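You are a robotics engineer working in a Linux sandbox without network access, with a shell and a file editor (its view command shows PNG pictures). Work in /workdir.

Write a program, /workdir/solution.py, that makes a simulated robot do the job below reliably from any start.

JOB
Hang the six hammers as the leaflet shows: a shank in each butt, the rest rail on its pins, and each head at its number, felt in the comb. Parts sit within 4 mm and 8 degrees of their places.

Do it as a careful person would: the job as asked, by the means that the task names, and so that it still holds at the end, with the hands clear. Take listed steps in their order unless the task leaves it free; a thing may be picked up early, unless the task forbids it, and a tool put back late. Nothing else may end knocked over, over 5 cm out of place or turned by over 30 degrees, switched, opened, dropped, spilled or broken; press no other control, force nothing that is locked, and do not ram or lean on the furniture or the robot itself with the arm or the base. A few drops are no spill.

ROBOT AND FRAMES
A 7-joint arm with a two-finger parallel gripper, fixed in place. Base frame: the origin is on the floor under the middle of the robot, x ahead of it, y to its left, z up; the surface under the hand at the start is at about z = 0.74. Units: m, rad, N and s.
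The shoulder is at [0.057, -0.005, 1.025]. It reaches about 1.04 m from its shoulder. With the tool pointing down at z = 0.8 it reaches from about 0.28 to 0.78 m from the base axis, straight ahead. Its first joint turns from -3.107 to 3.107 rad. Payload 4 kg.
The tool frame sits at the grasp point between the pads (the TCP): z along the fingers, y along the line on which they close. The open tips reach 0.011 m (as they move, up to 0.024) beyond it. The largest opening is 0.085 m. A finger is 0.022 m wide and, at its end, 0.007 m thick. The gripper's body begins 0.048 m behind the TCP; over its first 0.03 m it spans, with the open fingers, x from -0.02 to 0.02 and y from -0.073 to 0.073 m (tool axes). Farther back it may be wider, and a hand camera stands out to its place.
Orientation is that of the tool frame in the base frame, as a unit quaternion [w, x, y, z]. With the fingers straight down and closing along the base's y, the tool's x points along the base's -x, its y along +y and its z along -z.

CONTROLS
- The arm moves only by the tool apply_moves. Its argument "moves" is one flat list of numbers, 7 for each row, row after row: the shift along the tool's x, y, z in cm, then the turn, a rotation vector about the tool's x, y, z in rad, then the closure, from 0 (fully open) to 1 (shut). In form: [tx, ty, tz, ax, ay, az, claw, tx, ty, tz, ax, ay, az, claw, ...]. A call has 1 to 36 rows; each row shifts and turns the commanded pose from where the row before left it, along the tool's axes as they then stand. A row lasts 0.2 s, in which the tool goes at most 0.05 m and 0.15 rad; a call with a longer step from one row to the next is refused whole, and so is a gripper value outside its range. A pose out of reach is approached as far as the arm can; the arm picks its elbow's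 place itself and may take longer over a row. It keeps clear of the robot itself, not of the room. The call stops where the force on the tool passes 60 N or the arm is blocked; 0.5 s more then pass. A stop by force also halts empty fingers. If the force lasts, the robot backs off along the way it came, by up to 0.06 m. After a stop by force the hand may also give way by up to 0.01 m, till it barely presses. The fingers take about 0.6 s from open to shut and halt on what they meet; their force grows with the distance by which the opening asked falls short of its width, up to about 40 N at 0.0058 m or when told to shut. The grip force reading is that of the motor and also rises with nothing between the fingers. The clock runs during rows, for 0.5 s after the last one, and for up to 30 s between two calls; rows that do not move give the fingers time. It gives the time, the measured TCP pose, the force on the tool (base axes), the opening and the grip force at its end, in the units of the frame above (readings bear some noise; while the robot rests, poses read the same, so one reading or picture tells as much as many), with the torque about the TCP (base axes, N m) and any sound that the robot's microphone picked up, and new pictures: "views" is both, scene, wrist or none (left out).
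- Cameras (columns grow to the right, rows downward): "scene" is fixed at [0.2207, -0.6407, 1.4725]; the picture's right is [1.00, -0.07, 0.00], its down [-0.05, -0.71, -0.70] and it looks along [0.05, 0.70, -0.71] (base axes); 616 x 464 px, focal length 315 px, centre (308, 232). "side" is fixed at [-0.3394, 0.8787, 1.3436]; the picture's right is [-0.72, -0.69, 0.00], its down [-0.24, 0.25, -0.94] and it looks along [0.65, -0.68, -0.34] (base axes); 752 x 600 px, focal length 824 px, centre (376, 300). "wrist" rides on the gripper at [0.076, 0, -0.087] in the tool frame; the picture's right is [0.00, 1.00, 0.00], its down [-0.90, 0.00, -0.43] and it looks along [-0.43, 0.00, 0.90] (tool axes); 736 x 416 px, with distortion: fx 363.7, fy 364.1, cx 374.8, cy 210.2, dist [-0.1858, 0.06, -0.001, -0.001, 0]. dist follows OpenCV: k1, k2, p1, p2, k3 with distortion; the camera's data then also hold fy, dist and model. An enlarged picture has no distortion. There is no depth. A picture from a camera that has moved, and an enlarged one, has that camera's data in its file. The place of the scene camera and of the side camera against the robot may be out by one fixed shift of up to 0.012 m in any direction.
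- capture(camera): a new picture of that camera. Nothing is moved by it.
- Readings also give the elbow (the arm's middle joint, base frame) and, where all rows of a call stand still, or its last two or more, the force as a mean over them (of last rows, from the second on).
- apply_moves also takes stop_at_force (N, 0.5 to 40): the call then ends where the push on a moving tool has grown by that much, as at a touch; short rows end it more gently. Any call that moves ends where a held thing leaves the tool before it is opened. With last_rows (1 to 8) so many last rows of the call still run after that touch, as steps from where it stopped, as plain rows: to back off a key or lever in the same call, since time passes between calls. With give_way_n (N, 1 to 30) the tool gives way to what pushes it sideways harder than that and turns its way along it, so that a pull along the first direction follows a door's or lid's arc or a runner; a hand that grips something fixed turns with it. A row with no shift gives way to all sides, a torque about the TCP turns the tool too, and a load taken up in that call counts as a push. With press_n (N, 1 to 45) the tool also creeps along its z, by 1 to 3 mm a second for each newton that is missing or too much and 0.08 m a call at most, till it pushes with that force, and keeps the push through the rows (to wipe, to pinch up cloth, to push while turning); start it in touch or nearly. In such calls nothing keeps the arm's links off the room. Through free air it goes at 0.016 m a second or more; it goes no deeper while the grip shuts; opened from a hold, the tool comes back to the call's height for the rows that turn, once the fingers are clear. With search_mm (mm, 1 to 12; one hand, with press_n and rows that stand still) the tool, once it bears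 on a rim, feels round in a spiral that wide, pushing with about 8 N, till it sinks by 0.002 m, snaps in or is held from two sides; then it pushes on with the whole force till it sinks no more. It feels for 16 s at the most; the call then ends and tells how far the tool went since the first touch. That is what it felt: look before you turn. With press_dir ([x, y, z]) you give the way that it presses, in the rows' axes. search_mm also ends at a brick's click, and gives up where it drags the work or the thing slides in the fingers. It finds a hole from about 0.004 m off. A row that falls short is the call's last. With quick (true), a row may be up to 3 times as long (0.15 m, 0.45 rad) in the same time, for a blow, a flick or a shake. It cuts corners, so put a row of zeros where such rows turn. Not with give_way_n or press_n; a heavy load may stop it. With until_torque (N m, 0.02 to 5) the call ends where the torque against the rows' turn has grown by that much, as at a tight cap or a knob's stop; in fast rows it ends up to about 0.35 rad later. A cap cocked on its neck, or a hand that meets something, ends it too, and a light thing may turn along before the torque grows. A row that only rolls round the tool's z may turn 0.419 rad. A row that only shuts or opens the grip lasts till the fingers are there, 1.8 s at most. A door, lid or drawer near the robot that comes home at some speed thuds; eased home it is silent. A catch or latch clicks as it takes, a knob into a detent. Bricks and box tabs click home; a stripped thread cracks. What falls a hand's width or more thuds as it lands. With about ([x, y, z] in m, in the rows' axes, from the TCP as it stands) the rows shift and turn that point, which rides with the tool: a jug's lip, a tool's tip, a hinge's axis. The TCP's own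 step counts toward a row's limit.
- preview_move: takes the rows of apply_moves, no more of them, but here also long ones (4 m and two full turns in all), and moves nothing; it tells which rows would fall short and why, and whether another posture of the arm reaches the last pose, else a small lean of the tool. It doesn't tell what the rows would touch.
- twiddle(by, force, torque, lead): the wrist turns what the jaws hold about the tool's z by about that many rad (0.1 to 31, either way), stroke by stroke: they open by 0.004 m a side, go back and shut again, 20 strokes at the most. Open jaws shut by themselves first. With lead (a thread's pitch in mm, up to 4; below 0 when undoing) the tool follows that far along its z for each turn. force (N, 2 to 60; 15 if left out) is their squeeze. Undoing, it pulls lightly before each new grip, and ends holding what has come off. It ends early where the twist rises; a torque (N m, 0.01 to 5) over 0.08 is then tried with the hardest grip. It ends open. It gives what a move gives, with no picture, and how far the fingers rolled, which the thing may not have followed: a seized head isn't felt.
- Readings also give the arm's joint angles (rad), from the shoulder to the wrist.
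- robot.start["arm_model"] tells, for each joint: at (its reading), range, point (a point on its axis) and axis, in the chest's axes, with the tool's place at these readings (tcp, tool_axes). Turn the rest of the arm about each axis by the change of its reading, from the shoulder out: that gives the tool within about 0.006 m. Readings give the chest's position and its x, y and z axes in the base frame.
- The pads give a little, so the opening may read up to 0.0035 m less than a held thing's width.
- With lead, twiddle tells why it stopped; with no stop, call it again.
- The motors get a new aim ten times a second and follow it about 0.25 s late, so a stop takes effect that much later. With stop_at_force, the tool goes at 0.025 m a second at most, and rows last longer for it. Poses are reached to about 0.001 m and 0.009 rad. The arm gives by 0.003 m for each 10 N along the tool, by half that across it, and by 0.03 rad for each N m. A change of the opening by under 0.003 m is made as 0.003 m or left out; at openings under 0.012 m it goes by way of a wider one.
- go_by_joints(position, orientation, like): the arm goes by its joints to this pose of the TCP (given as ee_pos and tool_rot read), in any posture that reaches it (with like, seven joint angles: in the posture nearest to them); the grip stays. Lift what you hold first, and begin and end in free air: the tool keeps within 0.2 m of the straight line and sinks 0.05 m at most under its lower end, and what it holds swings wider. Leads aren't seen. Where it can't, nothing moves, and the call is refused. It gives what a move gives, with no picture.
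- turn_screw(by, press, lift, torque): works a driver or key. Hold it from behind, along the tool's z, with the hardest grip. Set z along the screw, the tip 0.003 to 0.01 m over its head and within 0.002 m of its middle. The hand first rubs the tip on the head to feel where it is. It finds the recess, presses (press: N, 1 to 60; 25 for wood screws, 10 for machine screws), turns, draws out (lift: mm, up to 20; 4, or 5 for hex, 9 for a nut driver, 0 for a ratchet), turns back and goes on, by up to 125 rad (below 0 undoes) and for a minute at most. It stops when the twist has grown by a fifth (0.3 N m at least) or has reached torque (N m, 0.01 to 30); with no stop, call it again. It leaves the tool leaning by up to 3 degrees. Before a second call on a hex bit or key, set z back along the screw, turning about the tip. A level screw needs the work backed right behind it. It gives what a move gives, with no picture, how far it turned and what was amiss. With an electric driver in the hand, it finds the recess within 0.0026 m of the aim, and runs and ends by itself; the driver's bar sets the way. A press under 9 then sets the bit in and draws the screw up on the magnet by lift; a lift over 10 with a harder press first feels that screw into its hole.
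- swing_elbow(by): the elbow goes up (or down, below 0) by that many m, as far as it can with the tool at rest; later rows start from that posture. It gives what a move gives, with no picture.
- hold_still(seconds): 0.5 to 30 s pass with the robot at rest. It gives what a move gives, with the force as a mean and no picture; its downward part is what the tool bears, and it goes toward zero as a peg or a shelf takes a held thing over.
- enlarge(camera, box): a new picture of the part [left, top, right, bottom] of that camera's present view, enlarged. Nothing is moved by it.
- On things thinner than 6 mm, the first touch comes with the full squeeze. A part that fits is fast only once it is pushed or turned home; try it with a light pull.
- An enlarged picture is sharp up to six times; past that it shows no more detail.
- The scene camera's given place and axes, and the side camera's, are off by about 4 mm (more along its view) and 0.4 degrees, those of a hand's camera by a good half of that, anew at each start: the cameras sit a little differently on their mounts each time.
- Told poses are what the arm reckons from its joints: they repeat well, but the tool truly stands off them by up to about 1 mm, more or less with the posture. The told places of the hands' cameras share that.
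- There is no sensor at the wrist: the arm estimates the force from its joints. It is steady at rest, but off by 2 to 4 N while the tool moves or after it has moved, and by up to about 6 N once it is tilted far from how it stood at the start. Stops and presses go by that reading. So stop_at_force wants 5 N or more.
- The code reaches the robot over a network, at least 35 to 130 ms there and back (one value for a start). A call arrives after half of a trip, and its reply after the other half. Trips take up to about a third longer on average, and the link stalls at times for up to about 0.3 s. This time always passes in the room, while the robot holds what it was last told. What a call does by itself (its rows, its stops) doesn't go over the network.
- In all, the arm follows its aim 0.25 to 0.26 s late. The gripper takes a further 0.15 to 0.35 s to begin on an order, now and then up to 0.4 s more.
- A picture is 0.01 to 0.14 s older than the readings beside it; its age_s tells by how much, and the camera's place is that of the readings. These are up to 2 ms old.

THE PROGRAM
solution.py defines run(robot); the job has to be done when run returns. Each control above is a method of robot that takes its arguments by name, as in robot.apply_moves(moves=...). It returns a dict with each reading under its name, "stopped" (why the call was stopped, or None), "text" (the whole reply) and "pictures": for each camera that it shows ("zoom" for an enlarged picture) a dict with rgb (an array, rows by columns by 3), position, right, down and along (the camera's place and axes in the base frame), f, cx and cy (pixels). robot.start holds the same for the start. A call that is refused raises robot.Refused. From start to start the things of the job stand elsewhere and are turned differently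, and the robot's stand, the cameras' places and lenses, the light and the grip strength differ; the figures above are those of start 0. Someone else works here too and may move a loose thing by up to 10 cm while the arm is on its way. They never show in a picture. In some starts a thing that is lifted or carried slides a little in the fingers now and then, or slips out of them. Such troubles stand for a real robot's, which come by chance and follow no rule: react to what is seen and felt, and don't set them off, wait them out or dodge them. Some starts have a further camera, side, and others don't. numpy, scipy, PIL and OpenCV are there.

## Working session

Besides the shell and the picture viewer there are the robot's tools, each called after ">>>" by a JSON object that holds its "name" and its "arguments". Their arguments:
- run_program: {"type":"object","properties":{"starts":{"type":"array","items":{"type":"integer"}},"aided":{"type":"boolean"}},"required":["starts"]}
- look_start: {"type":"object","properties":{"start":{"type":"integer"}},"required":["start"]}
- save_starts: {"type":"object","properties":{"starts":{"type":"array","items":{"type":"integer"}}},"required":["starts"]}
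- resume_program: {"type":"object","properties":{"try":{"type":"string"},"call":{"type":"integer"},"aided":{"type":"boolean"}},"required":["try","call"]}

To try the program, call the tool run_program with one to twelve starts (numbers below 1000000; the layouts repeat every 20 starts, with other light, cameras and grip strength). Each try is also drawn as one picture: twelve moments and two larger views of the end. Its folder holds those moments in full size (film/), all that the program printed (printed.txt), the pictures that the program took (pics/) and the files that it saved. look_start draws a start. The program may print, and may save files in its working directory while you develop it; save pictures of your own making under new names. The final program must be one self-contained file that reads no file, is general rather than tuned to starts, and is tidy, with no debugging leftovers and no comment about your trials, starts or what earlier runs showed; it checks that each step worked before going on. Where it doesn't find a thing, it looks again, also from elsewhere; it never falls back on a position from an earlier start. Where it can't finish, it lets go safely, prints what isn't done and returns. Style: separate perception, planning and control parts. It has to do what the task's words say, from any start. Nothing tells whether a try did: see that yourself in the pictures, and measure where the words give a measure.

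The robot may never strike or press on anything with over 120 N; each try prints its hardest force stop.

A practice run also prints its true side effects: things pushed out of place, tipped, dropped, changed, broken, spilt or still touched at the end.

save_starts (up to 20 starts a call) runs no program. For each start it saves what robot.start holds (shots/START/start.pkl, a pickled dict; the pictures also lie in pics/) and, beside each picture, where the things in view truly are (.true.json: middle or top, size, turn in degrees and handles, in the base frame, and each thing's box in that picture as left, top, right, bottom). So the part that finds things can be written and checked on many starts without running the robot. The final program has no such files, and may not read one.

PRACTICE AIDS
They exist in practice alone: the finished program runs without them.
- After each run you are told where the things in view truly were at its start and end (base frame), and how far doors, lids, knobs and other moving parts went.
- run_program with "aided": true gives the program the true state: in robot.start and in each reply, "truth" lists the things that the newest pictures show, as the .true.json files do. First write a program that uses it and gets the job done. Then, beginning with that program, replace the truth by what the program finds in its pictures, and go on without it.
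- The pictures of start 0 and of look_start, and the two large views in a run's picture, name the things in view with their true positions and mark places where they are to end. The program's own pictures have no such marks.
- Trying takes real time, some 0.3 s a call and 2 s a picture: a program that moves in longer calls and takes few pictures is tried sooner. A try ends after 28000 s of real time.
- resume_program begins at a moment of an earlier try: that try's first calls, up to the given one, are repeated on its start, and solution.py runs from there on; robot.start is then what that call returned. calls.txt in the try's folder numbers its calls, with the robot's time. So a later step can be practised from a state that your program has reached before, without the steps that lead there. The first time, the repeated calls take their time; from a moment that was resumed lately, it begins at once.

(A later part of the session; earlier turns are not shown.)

>>> {"name": "run_program", "arguments": {"starts": [300,301,302,303,304,305,306,307,308,309,310,311]}}

```text
start 300: the program ran to its end; ended at 550 s after 362 calls; force stops 0; side effects: none; picture: runs/027_start300/film.png
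truly, at the start (base frame, m): hammer jig middle [0.609, 0.059, 0.828], turned -76.0 degrees; hammer shank middle [0.346, 0.266, 0.802], turned -85.0 degrees; felt hammer head middle [0.413, 0.067, 0.779], turned -93.0 degrees; hammer shank middle [0.394, 0.27, 0.802], turned -85.0 degrees; felt hammer head middle [0.407, -0.061, 0.779], turned -93.0 degrees; hammer shank middle [0.35, 0.226, 0.802], turned -85.0 degrees; felt hammer head middle [0.41, 0.003, 0.779], turned -93.0 degrees; hammer shank middle [0.398, 0.231, 0.802], turned -85.0 degrees; felt hammer head middle [0.415, 0.099, 0.779], turned -93.0 degrees; hammer shank middle [0.354, 0.186, 0.802], turned -85.0 degrees; felt hammer head middle [0.408, -0.029, 0.779], turned -93.0 degrees; hammer shank middle [0.402, 0.191, 0.802], turned -85.0 degrees; felt hammer head middle [0.412, 0.035, 0.779], turned -93.0 degrees; hammer rest rail middle [0.609, -0.236, 0.748], turned 176.0 degrees; shank stand middle [0.374, 0.228, 0.755], turned -85.0 degrees; wing nut middle [0.497, 0.526, 0.749], turned -90.0 degrees
truly, at the end (base frame, m): hammer jig middle [0.609, 0.059, 0.828], turned -76.0 degrees; hammer shank middle [0.6, 0.074, 0.866], turned -122.0 degrees; felt hammer head middle [0.611, 0.143, 0.917], turned -76.0 degrees; hammer shank middle [0.623, -0.019, 0.866], turned -125.0 degrees; felt hammer head middle [0.619, 0.112, 0.917], turned -76.0 degrees; hammer shank middle [0.593, 0.105, 0.866], turned -112.0 degrees; felt hammer head middle [0.626, 0.08, 0.917], turned -77.0 degrees; hammer shank middle [0.616, 0.011, 0.866], turned -118.0 degrees; felt hammer head middle [0.634, 0.049, 0.917], turned -77.0 degrees; hammer shank middle [0.585, 0.136, 0.866], turned -101.0 degrees; felt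 hammer head middle [0.642, 0.017, 0.917], turned -77.0 degrees; hammer shank middle [0.608, 0.042, 0.866], turned -110.0 degrees; felt hammer head middle [0.649, -0.013, 0.917], turned -77.0 degrees; hammer rest rail middle [0.59, 0.054, 0.866], turned -76.0 degrees; leaflet middle [0.858, 0.011, 0.873], turned -91.0 degrees; head rack middle [0.407, 0.02, 0.761], turned -93.0 degrees

start 301: the program ran to its end; ended at 588 s after 364 calls; force stops 0; side effects: none; picture: runs/027_start301/film.png
truly, at the start (base frame, m): hammer jig middle [0.72, 0.107, 0.828], turned -77.0 degrees; hammer shank middle [0.503, 0.344, 0.802], turned -92.0 degrees; felt hammer head middle [0.524, 0.096, 0.779], turned -111.0 degrees; hammer shank middle [0.551, 0.342, 0.802], turned -92.0 degrees; felt hammer head middle [0.477, -0.024, 0.779], turned -111.0 degrees; hammer shank middle [0.502, 0.304, 0.802], turned -92.0 degrees; felt hammer head middle [0.501, 0.036, 0.779], turned -111.0 degrees; hammer shank middle [0.55, 0.302, 0.802], turned -92.0 degrees; felt hammer head middle [0.535, 0.126, 0.779], turned -111.0 degrees; hammer shank middle [0.501, 0.264, 0.802], turned -92.0 degrees; felt hammer head middle [0.489, 0.006, 0.779], turned -111.0 degrees; hammer shank middle [0.549, 0.262, 0.802], turned -92.0 degrees; felt hammer head middle [0.512, 0.066, 0.779], turned -111.0 degrees; hammer rest rail middle [0.603, -0.134, 0.748], turned 19.0 degrees; shank stand middle [0.526, 0.303, 0.755], turned -92.0 degrees
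truly, at the end (base frame, m): hammer jig middle [0.72, 0.107, 0.828], turned -77.0 degrees; hammer shank middle [0.719, 0.09, 0.867], turned -122.0 degrees; felt hammer head middle [0.724, 0.19, 0.917], turned -77.0 degrees; hammer shank middle [0.734, 0.028, 0.866], turned -124.0 degrees; felt hammer head middle [0.731, 0.159, 0.917], turned -77.0 degrees; hammer shank middle [0.705, 0.153, 0.867], turned -114.0 degrees; felt hammer head middle [0.737, 0.127, 0.917], turned -77.0 degrees; hammer shank middle [0.726, 0.059, 0.866], turned -119.0 degrees; felt hammer head middle [0.745, 0.096, 0.917], turned -77.0 degrees; hammer shank middle [0.697, 0.184, 0.866], turned -107.0 degrees; felt hammer head middle [0.752, 0.065, 0.917], turned -77.0 degrees; hammer shank middle [0.712, 0.121, 0.866], turned -110.0 degrees; felt hammer head middle [0.76, 0.034, 0.917], turned -77.0 degrees; hammer rest rail middle [0.701, 0.103, 0.866], turned -77.0 degrees; leaflet middle [0.959, 0.053, 0.873], turned -92.0 degrees; head rack middle [0.502, 0.053, 0.761], turned -111.0 degrees

start 302: the program ran to its end; ended at 651 s after 410 calls; force stops 0; side effects: none; picture: runs/027_start302/film.png
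truly, at the start (base frame, m): hammer jig middle [0.685, 0.03, 0.828], turned -79.0 degrees; hammer shank middle [0.47, 0.186, 0.802], turned -96.0 degrees; felt hammer head middle [0.447, -0.013, 0.779], turned -71.0 degrees; hammer shank middle [0.517, 0.181, 0.802], turned -96.0 degrees; felt hammer head middle [0.489, -0.134, 0.779], turned -71.0 degrees; hammer shank middle [0.465, 0.146, 0.802], turned -96.0 degrees; felt hammer head middle [0.468, -0.073, 0.779], turned -71.0 degrees; hammer shank middle [0.513, 0.141, 0.802], turned -96.0 degrees; felt hammer head middle [0.436, 0.018, 0.779], turned -71.0 degrees; hammer shank middle [0.461, 0.107, 0.802], turned -96.0 degrees; felt hammer head middle [0.478, -0.103, 0.779], turned -71.0 degrees; hammer shank middle [0.508, 0.101, 0.802], turned -96.0 degrees; felt hammer head middle [0.457, -0.043, 0.779], turned -71.0 degrees; hammer rest rail middle [0.608, -0.35, 0.748], turned -167.0 degrees; head rack middle [0.459, -0.059, 0.761], turned -71.0 degrees; shank stand middle [0.489, 0.144, 0.755], turned -96.0 degrees
truly, at the end (base frame, m): hammer jig middle [0.685, 0.03, 0.828], turned -79.0 degrees; hammer shank middle [0.677, 0.044, 0.866], turned -120.0 degrees; felt hammer head middle [0.691, 0.113, 0.917], turned -79.0 degrees; hammer shank middle [0.695, -0.05, 0.866], turned -122.0 degrees; felt hammer head middle [0.697, 0.08, 0.917], turned -79.0 degrees; hammer shank middle [0.671, 0.076, 0.866], turned -110.0 degrees; felt hammer head middle [0.703, 0.049, 0.917], turned -79.0 degrees; hammer shank middle [0.689, -0.019, 0.867], turned -117.0 degrees; felt hammer head middle [0.709, 0.018, 0.917], turned -79.0 degrees; hammer shank middle [0.665, 0.107, 0.866], turned -99.0 degrees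; felt hammer head middle [0.714, -0.013, 0.917], turned -79.0 degrees; hammer shank middle [0.683, 0.013, 0.866], turned -108.0 degrees; felt hammer head middle [0.721, -0.045, 0.917], turned -79.0 degrees; hammer rest rail middle [0.666, 0.026, 0.866], turned -79.0 degrees; leaflet middle [0.931, -0.026, 0.873], turned -91.0 degrees; shank stand middle [0.489, 0.143, 0.755], turned -96.0 degrees

start 303: the program ran to its end; ended at 638 s after 393 calls; force stops 0; side effects: none; picture: runs/027_start303/film.png
truly, at the start (base frame, m): hammer jig middle [0.474, 0.382, 0.828], turned -39.0 degrees; hammer shank middle [0.196, 0.366, 0.802], turned -44.0 degrees; felt hammer head middle [0.314, 0.234, 0.779], turned -46.0 degrees; hammer shank middle [0.229, 0.4, 0.802], turned -44.0 degrees; felt hammer head middle [0.402, 0.141, 0.779], turned -46.0 degrees; hammer shank middle [0.225, 0.338, 0.802], turned -44.0 degrees; felt hammer head middle [0.358, 0.187, 0.779], turned -46.0 degrees; hammer shank middle [0.258, 0.372, 0.802], turned -44.0 degrees; felt hammer head middle [0.291, 0.257, 0.779], turned -46.0 degrees; hammer shank middle [0.253, 0.31, 0.802], turned -44.0 degrees; felt hammer head middle [0.38, 0.164, 0.779], turned -46.0 degrees; hammer shank middle [0.287, 0.345, 0.802], turned -44.0 degrees; felt hammer head middle [0.336, 0.21, 0.779], turned -46.0 degrees; hammer rest rail middle [0.612, 0.127, 0.748], turned 68.0 degrees; head rack middle [0.344, 0.196, 0.761], turned -46.0 degrees
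truly, at the end (base frame, m): hammer jig middle [0.474, 0.382, 0.828], turned -39.0 degrees; hammer shank middle [0.459, 0.389, 0.866], turned -69.0 degrees; felt hammer head middle [0.425, 0.448, 0.917], turned -40.0 degrees; hammer shank middle [0.533, 0.328, 0.866], turned -80.0 degrees; felt hammer head middle [0.45, 0.428, 0.917], turned -39.0 degrees; hammer shank middle [0.434, 0.408, 0.867], turned -58.0 degrees; felt hammer head middle [0.476, 0.409, 0.917], turned -39.0 degrees; hammer shank middle [0.508, 0.348, 0.866], turned -68.0 degrees; felt hammer head middle [0.5, 0.389, 0.917], turned -39.0 degrees; hammer shank middle [0.409, 0.428, 0.867], turned -52.0 degrees; felt hammer head middle [0.525, 0.368, 0.917], turned -39.0 degrees; hammer shank middle [0.483, 0.368, 0.866], turned -59.0 degrees; felt hammer head middle [0.55, 0.348, 0.917], turned -39.0 degrees; hammer rest rail middle [0.462, 0.368, 0.866], turned -39.0 degrees; leaflet middle [0.699, 0.512, 0.873], turned -38.0 degrees; head rack middle [0.344, 0.196, 0.761], turned -46.0 degrees

start 304: the program ran to its end; ended at 516 s after 354 calls; force stops 0; side effects: none; picture: runs/027_start304/film.png
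truly, at the start (base frame, m): hammer jig middle [0.677, 0.0, 0.828], turned 88.0 degrees; hammer shank middle [0.373, 0.187, 0.802], turned -104.0 degrees; felt hammer head middle [0.481, -0.021, 0.779], turned -118.0 degrees; hammer shank middle [0.42, 0.175, 0.802], turned -104.0 degrees; felt hammer head middle [0.421, -0.134, 0.779], turned -118.0 degrees; hammer shank middle [0.363, 0.148, 0.802], turned -104.0 degrees; felt hammer head middle [0.451, -0.078, 0.779], turned -118.0 degrees; hammer shank middle [0.41, 0.136, 0.802], turned -104.0 degrees; felt hammer head middle [0.496, 0.007, 0.779], turned -118.0 degrees; hammer shank middle [0.353, 0.109, 0.802], turned -104.0 degrees; felt hammer head middle [0.436, -0.106, 0.779], turned -118.0 degrees; hammer shank middle [0.4, 0.097, 0.802], turned -104.0 degrees; felt hammer head middle [0.466, -0.049, 0.779], turned -118.0 degrees; hammer rest rail middle [0.621, -0.325, 0.748], turned -7.0 degrees; brass wing nut middle [0.595, -0.493, 0.822], turned -90.0 degrees; left pedal middle [0.547, -0.518, 0.779], turned -90.0 degrees
truly, at the end (base frame, m): hammer jig middle [0.677, 0.0, 0.828], turned 88.0 degrees; hammer shank middle [0.682, 0.016, 0.866], turned -133.0 degrees; felt hammer head middle [0.652, -0.079, 0.917], turned 88.0 degrees; hammer shank middle [0.684, 0.08, 0.866], turned -124.0 degrees; felt hammer head middle [0.654, -0.047, 0.917], turned 88.0 degrees; hammer shank middle [0.68, -0.048, 0.866], turned -134.0 degrees; felt hammer head middle [0.655, -0.015, 0.917], turned 88.0 degrees; hammer shank middle [0.683, 0.048, 0.866], turned -121.0 degrees; felt hammer head middle [0.655, 0.017, 0.917], turned 88.0 degrees; hammer shank middle [0.678, -0.08, 0.866], turned -133.0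 degrees; felt hammer head middle [0.657, 0.048, 0.917], turned 88.0 degrees; hammer shank middle [0.681, -0.016, 0.866], turned -121.0 degrees; felt hammer head middle [0.658, 0.081, 0.917], turned 88.0 degrees; hammer rest rail middle [0.696, -0.001, 0.866], turned 88.0 degrees; leaflet middle [0.875, -0.003, 0.873], turned -91.0 degrees; head rack middle [0.455, -0.061, 0.761], turned -118.0 degrees

start 305: the program ran to its end; ended at 682 s after 414 calls; force stops 0; side effects: none; picture: runs/027_start305/film.png
truly, at the start (base frame, m): hammer jig middle [0.783, 0.101, 0.828], turned -114.0 degrees; hammer shank middle [0.567, 0.288, 0.802], turned -128.0 degrees; felt hammer head middle [0.546, 0.079, 0.779], turned -95.0 degrees; hammer shank middle [0.605, 0.259, 0.802], turned -128.0 degrees; felt hammer head middle [0.535, -0.048, 0.779], turned -95.0 degrees; hammer shank middle [0.543, 0.257, 0.802], turned -128.0 degrees; felt hammer head middle [0.541, 0.016, 0.779], turned -95.0 degrees; hammer shank middle [0.58, 0.227, 0.802], turned -128.0 degrees; felt hammer head middle [0.549, 0.111, 0.779], turned -95.0 degrees; hammer shank middle [0.518, 0.225, 0.802], turned -128.0 degrees; felt hammer head middle [0.538, -0.016, 0.779], turned -95.0 degrees; hammer shank middle [0.556, 0.196, 0.802], turned -128.0 degrees; felt hammer head middle [0.543, 0.047, 0.779], turned -95.0 degrees; hammer rest rail middle [0.745, -0.184, 0.748], turned 38.0 degrees; head rack middle [0.538, 0.032, 0.761], turned -95.0 degrees; brass wing nut middle [0.745, -0.443, 0.822], turned -90.0 degrees
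truly, at the end (base frame, m): hammer jig middle [0.783, 0.101, 0.828], turned -114.0 degrees; hammer shank middle [0.759, 0.059, 0.866], turned -154.0 degrees; felt hammer head middle [0.835, 0.166, 0.917], turned -114.0 degrees; hammer shank middle [0.745, 0.03, 0.866], turned -154.0 degrees; felt hammer head middle [0.823, 0.135, 0.917], turned -114.0 degrees; hammer shank middle [0.785, 0.117, 0.867], turned -147.0 degrees; felt hammer head middle [0.81, 0.106, 0.917], turned -114.0 degrees; hammer shank middle [0.772, 0.088, 0.867], turned -145.0 degrees; felt hammer head middle [0.797, 0.077, 0.917], turned -114.0 degrees; hammer shank middle [0.811, 0.176, 0.866], turned -141.0 degrees; felt hammer head middle [0.783, 0.048, 0.917], turned -114.0 degrees; hammer shank middle [0.798, 0.146, 0.867], turned -137.0 degrees; felt hammer head middle [0.769, 0.02, 0.917], turned -114.0 degrees; hammer rest rail middle [0.765, 0.108, 0.866], turned -114.0 degrees; leaflet middle [1.036, 0.1, 0.873], turned -90.0 degrees; head rack middle [0.538, 0.032, 0.761], turned -95.0 degrees

start 306: the program ran to its end; ended at 552 s after 336 calls; force stops 0; side effects: none; picture: runs/027_start306/film.png
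truly, at the start (base frame, m): hammer jig middle [0.776, 0.104, 0.828], turned 84.0 degrees; hammer shank middle [0.523, 0.331, 0.802], turned -73.0 degrees; felt hammer head middle [0.557, 0.122, 0.779], turned -68.0 degrees; hammer shank middle [0.568, 0.345, 0.802], turned -73.0 degrees; felt hammer head middle [0.605, 0.004, 0.779], turned -68.0 degrees; hammer shank middle [0.534, 0.293, 0.802], turned -73.0 degrees; felt hammer head middle [0.581, 0.063, 0.779], turned -68.0 degrees; hammer shank middle [0.58, 0.307, 0.802], turned -73.0 degrees; felt hammer head middle [0.545, 0.152, 0.779], turned -68.0 degrees; hammer shank middle [0.546, 0.255, 0.802], turned -73.0 degrees; felt hammer head middle [0.593, 0.033, 0.779], turned -68.0 degrees; hammer shank middle [0.592, 0.269, 0.802], turned -73.0 degrees; felt hammer head middle [0.569, 0.093, 0.779], turned -68.0 degrees; hammer rest rail middle [0.744, -0.208, 0.748], turned -118.0 degrees; head rack middle [0.571, 0.076, 0.761], turned -68.0 degrees
truly, at the end (base frame, m): hammer jig middle [0.776, 0.104, 0.828], turned 84.0 degrees; hammer shank middle [0.779, 0.088, 0.866], turned -127.0 degrees; felt hammer head middle [0.557, 0.122, 0.779], turned -68.0 degrees; hammer shank middle [0.588, 0.257, 0.773], turned -168.0 degrees; felt hammer head middle [0.605, 0.004, 0.779], turned -68.0 degrees; hammer shank middle [0.776, 0.056, 0.866], turned -110.0 degrees; felt hammer head middle [0.581, 0.063, 0.779], turned -68.0 degrees; hammer shank middle [0.785, 0.151, 0.866], turned -90.0 degrees; felt hammer head middle [0.545, 0.152, 0.779], turned -68.0 degrees; hammer shank middle [0.773, 0.024, 0.866], turned -108.0 degrees; felt hammer head middle [0.593, 0.033, 0.779], turned -68.0 degrees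; hammer shank middle [0.782, 0.12, 0.866], turned -89.0 degrees; felt hammer head middle [0.569, 0.093, 0.779], turned -68.0 degrees; hammer rest rail middle [0.744, -0.208, 0.748], turned -118.0 degrees; shank stand middle [0.557, 0.299, 0.755], turned -73.0 degrees; head rack middle [0.571, 0.076, 0.761], turned -68.0 degrees
Stopped: shank 6 will not go to its place. Not hung: shank 6, the rail, head 1, head 2, head 3, head 4, head 5, head 6.

start 307: the program ran to its end; ended at 570 s after 384 calls; force stops 0; side effects: none; picture: runs/027_start307/film.png
truly, at the start (base frame, m): hammer jig middle [0.789, 0.072, 0.828], turned -89.0 degrees; hammer shank middle [0.547, 0.273, 0.802], turned -71.0 degrees; felt hammer head middle [0.571, 0.08, 0.779], turned -82.0 degrees; hammer shank middle [0.592, 0.289, 0.802], turned -71.0 degrees; felt hammer head middle [0.588, -0.046, 0.779], turned -82.0 degrees; hammer shank middle [0.56, 0.235, 0.802], turned -71.0 degrees; felt hammer head middle [0.579, 0.017, 0.779], turned -82.0 degrees; hammer shank middle [0.606, 0.251, 0.802], turned -71.0 degrees; felt hammer head middle [0.566, 0.112, 0.779], turned -82.0 degrees; hammer shank middle [0.573, 0.197, 0.802], turned -71.0 degrees; felt hammer head middle [0.584, -0.015, 0.779], turned -82.0 degrees; hammer shank middle [0.619, 0.213, 0.802], turned -71.0 degrees; felt hammer head middle [0.575, 0.049, 0.779], turned -82.0 degrees; hammer rest rail middle [0.685, -0.189, 0.748], turned -151.0 degrees
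truly, at the end (base frame, m): hammer jig middle [0.789, 0.072, 0.828], turned -89.0 degrees; hammer shank middle [0.784, 0.088, 0.866], turned -94.0 degrees; felt hammer head middle [0.808, 0.153, 0.917], turned -89.0 degrees; hammer shank middle [0.786, -0.008, 0.866], turned -100.0 degrees; felt hammer head middle [0.811, 0.121, 0.917], turned -89.0 degrees; hammer shank middle [0.784, 0.12, 0.867], turned -86.0 degrees; felt hammer head middle [0.81, 0.089, 0.917], turned -89.0 degrees; hammer shank middle [0.786, 0.024, 0.866], turned -94.0 degrees; felt hammer head middle [0.812, 0.057, 0.917], turned -89.0 degrees; hammer shank middle [0.782, 0.152, 0.866], turned -78.0 degrees; felt hammer head middle [0.813, 0.024, 0.917], turned -89.0 degrees; hammer shank middle [0.785, 0.056, 0.866], turned -87.0 degrees; felt hammer head middle [0.813, -0.007, 0.917], turned -88.0 degrees; hammer rest rail middle [0.77, 0.072, 0.866], turned -89.0 degrees; leaflet middle [0.997, 0.036, 0.873], turned -94.0 degrees; head rack middle [0.573, 0.033, 0.761], turned -82.0 degrees

start 308: the program ran to its end; ended at 516 s after 350 calls; force stops 0; side effects: none; picture: runs/027_start308/film.png
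truly, at the start (base frame, m): hammer jig middle [0.745, 0.11, 0.828], turned 81.0 degrees; hammer shank middle [0.504, 0.268, 0.802], turned -87.0 degrees; felt hammer head middle [0.542, 0.084, 0.779], turned -83.0 degrees; hammer shank middle [0.552, 0.27, 0.802], turned -87.0 degrees; felt hammer head middle [0.559, -0.043, 0.779], turned -83.0 degrees; hammer shank middle [0.507, 0.228, 0.802], turned -87.0 degrees; felt hammer head middle [0.55, 0.02, 0.779], turned -83.0 degrees; hammer shank middle [0.555, 0.23, 0.802], turned -87.0 degrees; felt hammer head middle [0.538, 0.116, 0.779], turned -83.0 degrees; hammer shank middle [0.509, 0.188, 0.802], turned -87.0 degrees; felt hammer head middle [0.554, -0.011, 0.779], turned -83.0 degrees; hammer shank middle [0.557, 0.191, 0.802], turned -87.0 degrees; felt hammer head middle [0.546, 0.052, 0.779], turned -83.0 degrees; hammer rest rail middle [0.742, -0.241, 0.748], turned -57.0 degrees; shank stand middle [0.531, 0.229, 0.755], turned -87.0 degrees
truly, at the end (base frame, m): hammer jig middle [0.745, 0.11, 0.828], turned 81.0 degrees; hammer shank middle [0.747, 0.093, 0.866], turned -113.0 degrees; felt hammer head middle [0.711, 0.034, 0.917], turned 81.0 degrees; hammer shank middle [0.762, 0.188, 0.866], turned -125.0 degrees; felt hammer head middle [0.715, 0.066, 0.917], turned 81.0 degrees; hammer shank middle [0.742, 0.061, 0.866], turned -110.0 degrees; felt hammer head middle [0.721, 0.097, 0.917], turned 81.0 degrees; hammer shank middle [0.757, 0.156, 0.866], turned -98.0 degrees; felt hammer head middle [0.726, 0.129, 0.917], turned 81.0 degrees; hammer shank middle [0.737, 0.03, 0.866], turned -109.0 degrees; felt hammer head middle [0.731, 0.161, 0.917], turned 81.0 degrees; hammer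 shank middle [0.752, 0.125, 0.866], turned -98.0 degrees; felt hammer head middle [0.736, 0.191, 0.917], turned 81.0 degrees; hammer rest rail middle [0.763, 0.106, 0.866], turned 81.0 degrees; leaflet middle [0.972, 0.026, 0.873], turned -95.0 degrees; head rack middle [0.544, 0.035, 0.761], turned -83.0 degrees

start 309: the program ran to its end; ended at 503 s after 357 calls; force stops 0; side effects: none; picture: runs/027_start309/film.png
truly, at the start (base frame, m): hammer jig middle [0.711, 0.035, 0.828], turned 83.0 degrees; hammer shank middle [0.474, 0.155, 0.802], turned -76.0 degrees; felt hammer head middle [0.509, -0.029, 0.779], turned -99.0 degrees; hammer shank middle [0.521, 0.167, 0.802], turned -76.0 degrees; felt hammer head middle [0.488, -0.156, 0.779], turned -99.0 degrees; hammer shank middle [0.484, 0.116, 0.802], turned -76.0 degrees; felt hammer head middle [0.498, -0.092, 0.779], turned -99.0 degrees; hammer shank middle [0.531, 0.128, 0.802], turned -76.0 degrees; felt hammer head middle [0.514, 0.002, 0.779], turned -99.0 degrees; hammer shank middle [0.494, 0.077, 0.802], turned -76.0 degrees; felt hammer head middle [0.493, -0.124, 0.779], turned -99.0 degrees; hammer shank middle [0.541, 0.089, 0.802], turned -76.0 degrees; felt hammer head middle [0.503, -0.061, 0.779], turned -99.0 degrees; hammer rest rail middle [0.698, -0.25, 0.748], turned 48.0 degrees; shank stand middle [0.507, 0.122, 0.755], turned -76.0 degrees; wing nut middle [0.597, 0.426, 0.749], turned -90.0 degrees
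truly, at the end (base frame, m): hammer jig middle [0.711, 0.035, 0.828], turned 83.0 degrees; hammer shank middle [0.71, -0.013, 0.866], turned -97.0 degrees; felt hammer head middle [0.68, -0.042, 0.917], turned 83.0 degrees; hammer shank middle [0.721, 0.082, 0.866], turned -86.0 degrees; felt hammer head middle [0.684, -0.01, 0.917], turned 83.0 degrees; hammer shank middle [0.706, -0.045, 0.866], turned -95.0 degrees; felt hammer head middle [0.688, 0.022, 0.917], turned 84.0 degrees; hammer shank middle [0.718, 0.05, 0.866], turned -83.0 degrees; felt hammer head middle [0.692, 0.054, 0.917], turned 83.0 degrees; hammer shank middle [0.714, 0.019, 0.866], turned -83.0 degrees; felt hammer head middle [0.695, 0.085, 0.917], turned 83.0 degrees; hammer shank middle [0.725, 0.114, 0.866], turned -77.0 degrees; felt hammer head middle [0.699, 0.117, 0.917], turned 83.0 degrees; hammer rest rail middle [0.73, 0.032, 0.866], turned 83.0 degrees; leaflet middle [0.943, -0.113, 0.873], turned -83.0 degrees; shank stand middle [0.507, 0.122, 0.755], turned -76.0 degrees

start 310: the program ran to its end; ended at 521 s after 362 calls; force stops 0; side effects: none; picture: runs/027_start310/film.png
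truly, at the start (base frame, m): hammer jig middle [0.729, 0.008, 0.828], turned 115.0 degrees; hammer shank middle [0.445, 0.172, 0.802], turned -85.0 degrees; felt hammer head middle [0.517, -0.02, 0.779], turned -82.0 degrees; hammer shank middle [0.492, 0.177, 0.802], turned -85.0 degrees; felt hammer head middle [0.534, -0.147, 0.779], turned -82.0 degrees; hammer shank middle [0.448, 0.132, 0.802], turned -85.0 degrees; felt hammer head middle [0.525, -0.083, 0.779], turned -82.0 degrees; hammer shank middle [0.496, 0.137, 0.802], turned -85.0 degrees; felt hammer head middle [0.512, 0.012, 0.779], turned -82.0 degrees; hammer shank middle [0.452, 0.093, 0.802], turned -85.0 degrees; felt hammer head middle [0.53, -0.115, 0.779], turned -82.0 degrees; hammer shank middle [0.5, 0.097, 0.802], turned -85.0 degrees; felt hammer head middle [0.521, -0.052, 0.779], turned -82.0 degrees; hammer rest rail middle [0.652, -0.28, 0.748], turned -160.0 degrees; shank stand middle [0.472, 0.135, 0.755], turned -85.0 degrees; head rack middle [0.519, -0.068, 0.761], turned -82.0 degrees
truly, at the end (base frame, m): hammer jig middle [0.729, 0.008, 0.828], turned 115.0 degrees; hammer shank middle [0.74, -0.004, 0.866], turned -109.0 degrees; felt hammer head middle [0.743, -0.073, 0.917], turned 115.0 degrees; hammer shank middle [0.699, 0.083, 0.866], turned -101.0 degrees; felt hammer head middle [0.73, -0.044, 0.917], turned 115.0 degrees; hammer shank middle [0.753, -0.033, 0.866], turned -106.0 degrees; felt hammer head middle [0.716, -0.015, 0.917], turned 115.0 degrees; hammer shank middle [0.713, 0.054, 0.866], turned -98.0 degrees; felt hammer head middle [0.702, 0.014, 0.917], turned 115.0 degrees; hammer shank middle [0.767, -0.062, 0.866], turned -105.0 degrees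; felt hammer head middle [0.688, 0.043, 0.917], turned 115.0 degrees; hammer shank middle [0.726, 0.025, 0.866], turned -95.0 degrees; felt hammer head middle [0.676, 0.072, 0.917], turned 115.0 degrees; hammer rest rail middle [0.746, 0.017, 0.866], turned 115.0 degrees; leaflet middle [0.977, -0.062, 0.873], turned -89.0 degrees; head rack middle [0.519, -0.069, 0.761], turned -82.0 degrees

start 311: the program ran to its end; ended at 518 s after 374 calls; force stops 0; side effects: none; picture: runs/027_start311/film.png
truly, at the start (base frame, m): hammer jig middle [0.658, 0.067, 0.828], turned -86.0 degrees; hammer shank middle [0.396, 0.286, 0.802], turned -76.0 degrees; felt hammer head middle [0.472, 0.1, 0.779], turned -92.0 degrees; hammer shank middle [0.443, 0.297, 0.802], turned -76.0 degrees; felt hammer head middle [0.468, -0.028, 0.779], turned -92.0 degrees; hammer shank middle [0.406, 0.247, 0.802], turned -76.0 degrees; felt hammer head middle [0.47, 0.036, 0.779], turned -92.0 degrees; hammer shank middle [0.452, 0.259, 0.802], turned -76.0 degrees; felt hammer head middle [0.473, 0.132, 0.779], turned -92.0 degrees; hammer shank middle [0.416, 0.208, 0.802], turned -76.0 degrees; felt hammer head middle [0.469, 0.004, 0.779], turned -92.0 degrees; hammer shank middle [0.462, 0.22, 0.802], turned -76.0 degrees; felt hammer head middle [0.471, 0.068, 0.779], turned -92.0 degrees; hammer rest rail middle [0.524, -0.163, 0.748], turned 20.0 degrees; head rack middle [0.467, 0.052, 0.761], turned -92.0 degrees; brass wing nut middle [0.645, -0.443, 0.822], turned -90.0 degrees
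truly, at the end (base frame, m): hammer jig middle [0.658, 0.067, 0.828], turned -86.0 degrees; hammer shank middle [0.652, 0.082, 0.866], turned -106.0 degrees; felt hammer head middle [0.674, 0.148, 0.917], turned -87.0 degrees; hammer shank middle [0.658, -0.013, 0.866], turned -114.0 degrees; felt hammer head middle [0.677, 0.116, 0.917], turned -86.0 degrees; hammer shank middle [0.65, 0.114, 0.866], turned -100.0 degrees; felt hammer head middle [0.678, 0.084, 0.917], turned -86.0 degrees; hammer shank middle [0.657, 0.018, 0.866], turned -106.0 degrees; felt hammer head middle [0.68, 0.052, 0.917], turned -86.0 degrees; hammer shank middle [0.648, 0.146, 0.866], turned -97.0 degrees; felt hammer head middle [0.683, 0.02, 0.917], turned -86.0 degrees; hammer shank middle [0.654, 0.05, 0.866], turned -99.0 degrees; felt hammer head middle [0.685, -0.012, 0.917], turned -86.0 degrees; hammer rest rail middle [0.639, 0.065, 0.866], turned -86.0 degrees; head rack middle [0.467, 0.052, 0.761], turned -92.0 degrees; leaflet middle [0.922, -0.034, 0.873], turned -90.0 degrees
```

```bash
cd /workdir; ls; ls runs | tail -15; ls runs/027_start306; cat runs/027_start306/printed.txt | tail -30; wc -l src/*.py
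```

```text
__pycache__
dev
pics
runs
shots
solution.py
src
src_v17
src_v26
start0
026_start217
026_start218
026_start219
027_start300
027_start301
027_start302
027_start303
027_start304
027_start305
027_start306
027_start307
027_start308
027_start309
027_start310
027_start311
calls.txt
film
film.png
pics
printed.txt
solution.py
Stopped: shank 6 will not go to its place. Not hung: shank 6, the rail, head 1, head 2, head 3, head 4, head 5, head 6.
   401 src/a_model.py
   361 src/b_vision.py
   256 src/c_bench.py
   393 src/d_plan.py
   171 src/e_control.py
   471 src/f_job.py
   107 src/z_debug.py
  2160 total
```

```bash
cd /workdir; cat src/f_job.py
```

```text
# ======================================================================================
# The job
# ======================================================================================

TRIES = 10
SWEEP = [mapped(turn(Z, bearing * DEGREE), (radius, 0, TABLE_Z))
         for radius in (570, 440, 700) for bearing in (3, 40, -35, 75, -70)]


class Handler:
    """Looking for parts, picking them up and steering them: what all of the steps share."""

    def __init__(self, robot):
        self.arm, self.bench = Arm(robot), Bench()
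        self.first_hold = None

    # ---- Looking ---------------------------------------------------------------------

    def look_from_above(self, target, distance, heading=None, tilt=ORIGIN, points=None):
        arm = self.arm
        if heading is None:
            heading = heading_of(target) + 0.3 * np.sign(arm.joints[6])
        arm.travel(raised(viewpoint(target, distance, arm.mount, heading, tilt), arm.outline()))
        return arm.look(points)

    def look_around(self, target, distance, points=None):
        """Pictures of a place from three directions."""
        pitch = 0.35 if length(target[:2]) > 540 else -0.35
        heading = heading_of(target) + 0.3 * np.sign(self.arm.joints[6])
        return [self.look_from_above(target, distance, heading, tilt, points)
                for tilt in (0.42 * Y, pitch * X, -0.42 * Y)]

    def find(self, things):
        """Look over the table until all of these things, which stand on it, are found."""
        bench = self.bench
        last_seen = {thing: thing.pose for thing in things if thing not in bench.missing}
        bench.missing.update(things)

        def guesses(thing, view):
            if thing in last_seen:
                yield last_seen[thing]
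            yield from bench.guesses(thing, view)

        for target in [where[:3, 3] for where in last_seen.values()] + SWEEP:
            view = self.look_from_above(target, 550, heading_of(target))
            for thing in things:
                for guess in guesses(thing, view) if thing in bench.missing else ():
                    thing.pose = guess
                    if bench.track(thing, self.arm.look(thing.points(), 15), GOOD_FIT):
                        bench.missing.discard(thing)
                        break
            if not bench.missing.intersection(things):
                return
        lost = ", ".join(thing.name for thing in things if thing in bench.missing)
        raise Setback(f"cannot find the {lost}")

    def search(self, part):
        """Look for a part that may lie anyhow, first where it was last, then all over."""
        bench, last = self.bench, part.spine[:3, 3] * (1, 1, 0) + TABLE_Z * Z
        self.arm.travel(raised(self.arm.pose, self.arm.outline()))
        self.arm.open(FULL_OPENING)
        self.find(bench.holders)
        known = [part.pose, bench.seat(part), part.source.pose]
        for target in [last, *SWEEP]:
            for guess in bench.loose_guesses(part, self.look_around(target, 450), target, known):
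                part.pose = guess
                if bench.pin_down(part, self.look_around(part.spine[:3, 3], 330, part.points())):
                    bench.missing.discard(part)
                    return
        part.pose = shift(*last)
        raise DeadEnd(f"cannot find {part.name}")

    def come_to(self, thing, station, focus=None):
        """Go to station(), a tool pose by the thing, and see that the thing is still there."""
        for _ in range(3):
            self.arm.travel(station())
            view, before = self.arm.look(None if focus is None else focus()), thing.pose
            if self.bench.track(thing, view):
                if length((thing.pose - before)[:3, 3]) < SLOT_PITCH / 2:
                    return view
            elif thing in self.bench.holders:
                self.find([thing])
            else:
                raise Lost(f"{thing.name} is no longer where it lay")
        raise Setback(f"cannot make out the {thing.name}")

    def look_at_jig(self, points=None):
        view = self.arm.look(points)
        if not self.bench.track(self.bench.jig, view, wary=False):
            raise Setback("the jig is no longer where it stood")
        return view

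    def both_views(self, part, wrist_view):
        """A wrist picture of a part at the jig and, if the jig shows there, one from aside."""
        aside = self.arm.look_from_aside(np.vstack([part.points(), self.bench.jig.points()]))
        return [wrist_view, aside] if self.bench.register(aside) else [wrist_view]

    def measure_hold(self, wrist_view):
        part = self.arm.held
        self.bench.measure_hold(part, self.both_views(part, wrist_view))

    # ---- Taking and putting ----------------------------------------------------------

    def come_over(self, part, grip, height, focus=None):
        """Bring the open fingers over a part and look at it there."""
        self.arm.open(grip.opening)
        support = part.carrier or part
        return self.come_to(support, lambda: backed(part.pose @ grip.tool, height), focus)

    def seize(self, part, grip, lift):
        """Go down over a part, shut the fingers, check that they hold it, and lift it."""
        arm = self.arm
        goal = backed(part.pose @ grip.tool, -2.0 * (part.carrier is None))
        lowest = hand_points(goal, grip.width)[:, 2].min()
        goal = shift(z=max(0.0, TABLE_Z + 0.5 - lowest)) @ goal
        above = backed(goal, length(arm.pose[:3, 3] - goal[:3, 3]))
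        if arm.settle(above, tolerance=0.8) and arm.move(goal, SLOW, TOUCH):
            arm.settle(goal, guard=TOUCH, tolerance=0.8)
        if length(arm.pose[:3, 3] - goal[:3, 3]) > 6:
            arm.move(above)
            raise Lost(f"something is in the way of {part.name}")
        arm.close()
        if abs(arm.opening - grip.width) > 2.2:
            arm.open(grip.opening)
            arm.move(above)
            raise Lost(f"the fingers missed {part.name}")
        part.source = Thing("spot", None, part.local, part.carrier)
        aside = way_out(part, self.bench.besides(part)) if part.carrier is None else ORIGIN
        arm.take(part)
        part.local = self.first_hold = squared_in_fingers(part.local, inverse(grip.tool))
        if aside.any():
            arm.nudge(aside + 5 * Z, SLOW, TOUCH)
        arm.nudge(lift * Z, SLOW, TOUCH)

    def goal_for(self, place, key=ORIGIN):
        """The tool pose that puts the held part at a place, tilted about its key point if
        the arm is too short for that."""
        goal = place @ inverse(self.arm.held.local)
        axis = unit(np.cross(Z, place[:3, 3] - SHOULDER))
        if self.arm.held is self.bench.rail:
            axis = place[:3, 0]
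        return leaned(goal, mapped(place, key), axis, FULL_REACH + 1)

    def check_hold(self, place, opening):
        """Put the held part back if it has slipped so far that the hand cannot place it."""
        part, goal = self.arm.held, self.goal_for(place)
        tilt = length(rotvec_of(inverse(place) @ goal @ part.local))
        if tilt > 3.5 * DEGREE or clearance(goal, opening, self.bench.besides(part)) < -1:
            self.put_back()
            raise Lost(f"{part.name} has slipped in the fingers")

    def align(self, place, keys, measure, tolerance):
        """Steer the held part to place() by pictures, till its key points are there."""
        arm = self.arm
        for attempt in range(5):
            measure()
            error = mapped(place(), keys) - mapped(arm.held.pose, keys)
            if length(error[:, :2]).max() < tolerance * (1 + attempt / 8):
                return
            arm.settle(self.goal_for(place(), np.mean(keys, axis=0)), guard=TOUCH)
        if length((mapped(place(), keys) - mapped(arm.held.pose, keys))[:, :2]).max() > 2:
            raise Setback(f"cannot line up {arm.held.name}")

    def lower_into(self, seat, depth):
        """Lower the held part till it bears; raise a Setback unless that is at its seat."""
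        arm, part = self.arm, self.arm.held
        arm.nudge(-(depth + 11) * Z, CREEP, LIGHT_TOUCH)
        height = (inverse(seat) @ part.pose)[2, 3]
        if abs(height) > 3.2:
            arm.nudge((depth - height + 4) * Z)
            raise Setback(f"{part.name} does not go home")

    def let_go(self, carrier, opening, rise):
        arm = self.arm
        arm.release(carrier)
        arm.open(opening)
        arm.move(backed(arm.pose, rise), SLOW, TOUCH)

    def lay_down(self, goal, opening):
        """Set the held part down gently at a tool pose; it has to be looked for again."""
        arm = self.arm
        arm.travel(shift(z=30) @ goal)
        arm.settle(shift(z=14) @ goal, guard=TOUCH, tolerance=0.5)
        arm.move(goal, CREEP, LIGHT_TOUCH)
        self.bench.missing.add(arm.held)
        self.let_go(None, opening, 35)

    def put_back(self):
        """Return the held part to where it was taken from."""
        spot, scenery = self.arm.held.source, self.bench.besides(self.arm.held)

        def goal():
            level, as_taken = self.goal_for(spot.pose), spot.pose @ inverse(self.first_hold)
            return level if clearance(level, 19, scenery) > -1 else as_taken

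        if spot.carrier is not None:
            self.come_to(spot.carrier, lambda: raised(goal(), self.arm.outline()))
        self.lay_down(goal(), self.arm.opening + 8)

    def shift_part(self, part, planner):
        """Lay a part down so that the hand can take it as it must."""
        near = part.spine[:3, 3]
        view = self.look_from_above(np.r_[520 * unit(near[:2] * (1, 0.6)), TABLE_Z], 550)
        plan = planner(self.bench.besides(part), self.bench.room_in(view, part))
        if plan is None:
            raise DeadEnd(f"cannot get at {part.name}")
        grip, release = plan
        self.come_over(part, grip, 35)
        self.seize(part, grip, 20)
        self.lay_down(release, grip.opening)


class Job(Handler):
    """The steps of the leaflet, each checked before the next."""

    def __init__(self, robot):
        super().__init__(robot)
        self.rail_release = None

    def survey(self):
        arm, bench = self.arm, self.bench
        arm.open(40)
        for target in SWEEP:
            if arm.calibrate():
                break
            self.look_from_above(target, 450)
        self.find([*bench.holders, bench.rail])
        bench.number_shanks()
        self.read_heads()

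    def read_heads(self):
        arm, rack = self.arm, self.bench.rack

        def station(distance):
            target = mapped(rack.pose, (0, -5, 40))
            return viewpoint(target, distance, arm.mount, heading_of(rack.pose[:3, 1]))

        for distance in (240, 300, 200):
            view = self.come_to(rack, functools.partial(station, distance), rack.points)
            if self.bench.number_heads(view):
                return
        raise Setback("cannot read the heads' numbers")

    # ---- Shanks ----------------------------------------------------------------------

    def fetch_shank(self, shank):
        bench, standing = self.bench, shank.pose[2, 2] > 0.95
        butt = bench.jig.pose @ shift(*shank.seat[:3, 3])
        planner = plan_standing_shank if standing else plan_fallen_shank
        plan = planner(shank.pose, butt, bench.besides(shank))
        if plan is None:
            shank.pose = spun_level(shank.pose)
            return self.shift_part(shank, functools.partial(plan_shank_shift, shank, butt))
        shank.pose, grip, seat = plan
        shank.seat = inverse(bench.jig.pose) @ seat
        shank.play = SHANK_PLAY if standing else SLANTED_SHANK_PLAY
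        view = self.come_over(shank, grip, 50 if standing else 35, (shank.carrier or shank).points)
        if not bench.measure(shank, [view], (0.3, 0.3, 0.3, 0.02, 0.02, 1e-4), 12 * Z):
            raise Lost(f"{shank.name} is no longer where it was")
        self.seize(shank, grip, 28)

    def place_shank(self, shank):
        arm, bench = self.arm, self.bench
        hover = BORE_MOUTH_Z - BORE_FLOOR_Z + 3

        def goal(lift):
            return self.goal_for(bench.seat(shank, lift))

        def measure():
            self.measure_hold(self.look_at_jig(shank.points()))

        self.come_to(bench.jig, lambda: raised(goal(0), arm.outline()))
        measure()
        arm.move(goal(hover + 28), pivot=shank.local[:3, 3])
        measure()
        arm.settle(goal(hover), guard=TOUCH)
        self.align(lambda: bench.seat(shank, hover), [ORIGIN], measure, 0.8)
        self.lower_into(bench.seat(shank), hover)
        self.let_go(bench.jig, 16, 44)
        shank.pose = bench.seat(shank)
        self.check(shank, shank.points(), (0.2, 0.2, 1.5, 0.012, 0.012, 1e-4), 8 * Z)

    # ---- Rail ------------------------------------------------------------------------

    def fetch_rail(self, rail):
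        arm, bench = self.arm, self.bench
        if rail.pose[2, 2] > 0.9:
            arm.open(36)
            if not bench.face_rail(self.look_from_above(rail.pose[:3, 3], 330)):
                raise Lost("cannot make out the rail")
        plan = plan_rail(rail.pose, bench.seat(rail), bench.besides(rail))
        if plan is None:
            planner = functools.partial(plan_rail_shift, rail, bench.seat(rail), bench.stand)
            return self.shift_part(rail, planner)
        grip, self.rail_release = plan
        lying = rail.pose
        self.come_over(rail, grip, 25)
        self.seize(rail, grip, 20)
        bearing = unit(lying[:2, 3] + bench.jig.pose[:2, 3])
        turning_place = np.r_[520 * bearing, TABLE_Z + SAFE_HEIGHT + RAIL_PLAY.sag + 10]
        for facing in (lying, bench.seat(rail)):
            arm.travel(self.goal_for(pose(turning_place, Z * heading_of(facing[:3, 0]))))

    def place_rail(self, rail):
        arm, bench = self.arm, self.bench
        holes = [(x, 0, -RAIL_HALF) for x in both(PIN_X)]

        def place(lift, standoff=0.0):
            return bench.seat(rail) @ shift(0, -standoff, lift) @ self.rail_release

        def station():
            high = place(76 + RAIL_PLAY.sag, 7)
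            return leaned(self.goal_for(high), high[:3, 3], high[:3, 0])

        def measure():
            self.measure_hold(self.look_at_jig())

        self.measure_hold(self.come_to(bench.jig, station))
        self.check_hold(place(0), 27)
        arm.move(self.goal_for(place(65, 7)), pivot=rail.local[:3, 3])
        measure()
        arm.move(self.goal_for(place(30, 6)), SLOW, TOUCH, rail.local[:3, 3])
        measure()
        arm.settle(self.goal_for(place(17)), guard=TOUCH)
        self.align(lambda: place(17), holes, measure, 0.8)
        arm.nudge(-17 * Z, CREEP, TOUCH)
        measure()
        if length(mapped(place(0) - rail.pose, holes)).max() > 5:
            arm.nudge(22 * Z)
            raise Setback("the rail does not go on its pins")
        self.let_go(bench.jig, 27, 30)
        rail.pose = bench.seat(rail)
        self.check(rail, None, (0.5, 0.5, 3, 0.01, 0.02, 0.003))

    # ---- Heads -----------------------------------------------------------------------

    def fetch_head(self, head):
        bench = self.bench
        grip = plan_head(head.pose, bench.seat(head), bench.besides(head))
        if grip is None:
            return self.shift_part(head, functools.partial(plan_head_shift, head))
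        surroundings = [(-60, -30, -20), (60, 50, 10)]
        view = self.come_over(head, grip, 38, lambda: mapped(head.pose, surroundings))
        if not bench.measure(head, [view], (0.4, 0.4, 0.3, 0.015, 0.015, 0.03)):
            raise Lost(f"{head.name} is no longer where it was")
        self.seize(head, grip, 22)

    def place_head(self, head):
        arm, bench = self.arm, self.bench
        shank = bench.shanks[bench.heads.index(head)]
        entry, mouth = BORE_FLOOR_Z + SHANK_LENGTH + TAIL_HALF - HUNG_HEAD_Z, -TAIL_HALF * Z

        def on_shank(lift=0.0, back=0.0):
            x, y, _ = mapped(inverse(bench.jig.pose) @ shank.pose, SHANK_LENGTH * Z)
            return bench.jig.pose @ shift(x, y + back, HUNG_HEAD_Z + lift)

        def goal(lift, back=0.0):
            return self.goal_for(on_shank(entry + lift, back), mouth)

        def with_shank():
            return np.vstack([head.points(), shank.points()])

        def measure():
            self.measure_hold(arm.look(np.vstack([head.points(), mapped(shank.pose, [90 * Z])]), 8))

        self.measure_hold(self.come_to(bench.jig, lambda: raised(goal(0), arm.outline())))
        self.check_hold(on_shank(), 18)
        arm.move(goal(26, max(0.0, 2 - 35 * head.local[2, 1])), pivot=head.local[:3, 3])
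        views = self.both_views(head, self.look_at_jig(with_shank()))
        shank.pose = bench.seat(shank)
        bench.measure(shank, views, (0.15, 0.15, 0.2, 0.012, 0.012, 1e-4), 8 * Z)
        bench.measure_hold(head, views)
        arm.move(goal(8), SLOW, TOUCH)
        arm.settle(goal(2.5), guard=TOUCH, tolerance=0.5)
        self.align(lambda: on_shank(entry + 2.5), [mouth], measure, 0.6)
        self.lower_into(on_shank(), entry + 2.5)
        self.let_go(bench.jig, 18, 36)
        head.pose = on_shank()
        self.check(head, with_shank(), (1, 1, 1.5, 0.03, 0.02, 0.03))

    # ---- The whole -------------------------------------------------------------------

    def check(self, part, points, doubt, about=ORIGIN):
        """See that a part that has just been let go sits at its place."""
        bench = self.bench
        bench.missing.add(part)
        views = self.both_views(part, self.look_at_jig(points))
        bench.missing.discard(part)
        if not (bench.measure(part, views, doubt, about) and bench.is_home(part)):
            raise Lost(f"{part.name} does not sit at its place")

    def hang(self, part, fetch, place):
        """Fetch a part and place it, again after each setback, till it is seen at its place."""
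        arm, bench, chances = self.arm, self.bench, 0  # chances: tries left with the present hold
        for _ in range(TRIES):
            try:
                if arm.held is not None and chances == 0:
                    self.put_back()
                if part in bench.missing:
                    part.hand_to(None)
                    self.search(part)
                if arm.held is None:
                    if bench.is_home(part):
                        return part.hand_to(bench.jig)
                    chances = 0
                    fetch(part)
                    chances = 3
                if arm.held is not None:
                    chances -= 1
                    return place(part)
            except Lost:
                bench.missing.add(part)
            except DeadEnd:
                raise
            except Setback:
                continue
        raise Setback(f"{part.name} will not go to its place")

    def inspect(self):
        """Look at the finished jig from above; a head or rail that is amiss counts as missing."""
        bench, jig = self.bench, self.bench.jig
        middle = mapped(jig.pose, 150 * Z)
        station = functools.partial(viewpoint, middle, 280, self.arm.mount, heading_of(middle))
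        views = self.both_views(bench.rail, self.come_to(jig, station, jig.points))
        for part in [bench.rail, *bench.heads]:
            seen = bench.measure(part, views, (0.7, 0.7, 1, 0.01, 0.01, 0.01))
            if not (seen and bench.is_home(part)):
                bench.missing.add(part)

    def work(self):
        bench = self.bench
        self.survey()
        steps = [(shank, self.fetch_shank, self.place_shank) for shank in bench.shanks]
        steps.append((bench.rail, self.fetch_rail, self.place_rail))
        steps += [(head, self.fetch_head, self.place_head) for head in bench.heads]
        for step in steps:
            self.hang(*step)
        self.inspect()
        for step in steps:
            if step[0] in bench.missing:
                self.hang(*step)
        self.withdraw()

    def withdraw(self):
        """Leave the hand empty and clear of everything."""
        arm = self.arm
        if arm.held is not None:
            self.put_back()
        arm.travel(raised(arm.pose, arm.outline() + 40 * Z))

    def undone(self):
        parts = [*self.bench.shanks, self.bench.rail, *self.bench.heads]
        return [part.name for part in parts if part.seat is None or not self.bench.is_home(part)]


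def squared_in_fingers(seen, planned):
    """A part's pose in the tool frame once the shut pads have centred and squared it."""
    error = seen @ inverse(planned)
    x, _, z = error[:3, 3]
    return pose((x, 0, z), Y * rotvec_of(error)[1]) @ planned


def run(robot):
    job = Job(robot)
    try:
        job.work()
    except (Setback, robot.Refused) as reason:
        with contextlib.suppress(Setback, robot.Refused):
            job.withdraw()
        print(f"Stopped: {reason}. Not hung: {', '.join(job.undone())}.")
```

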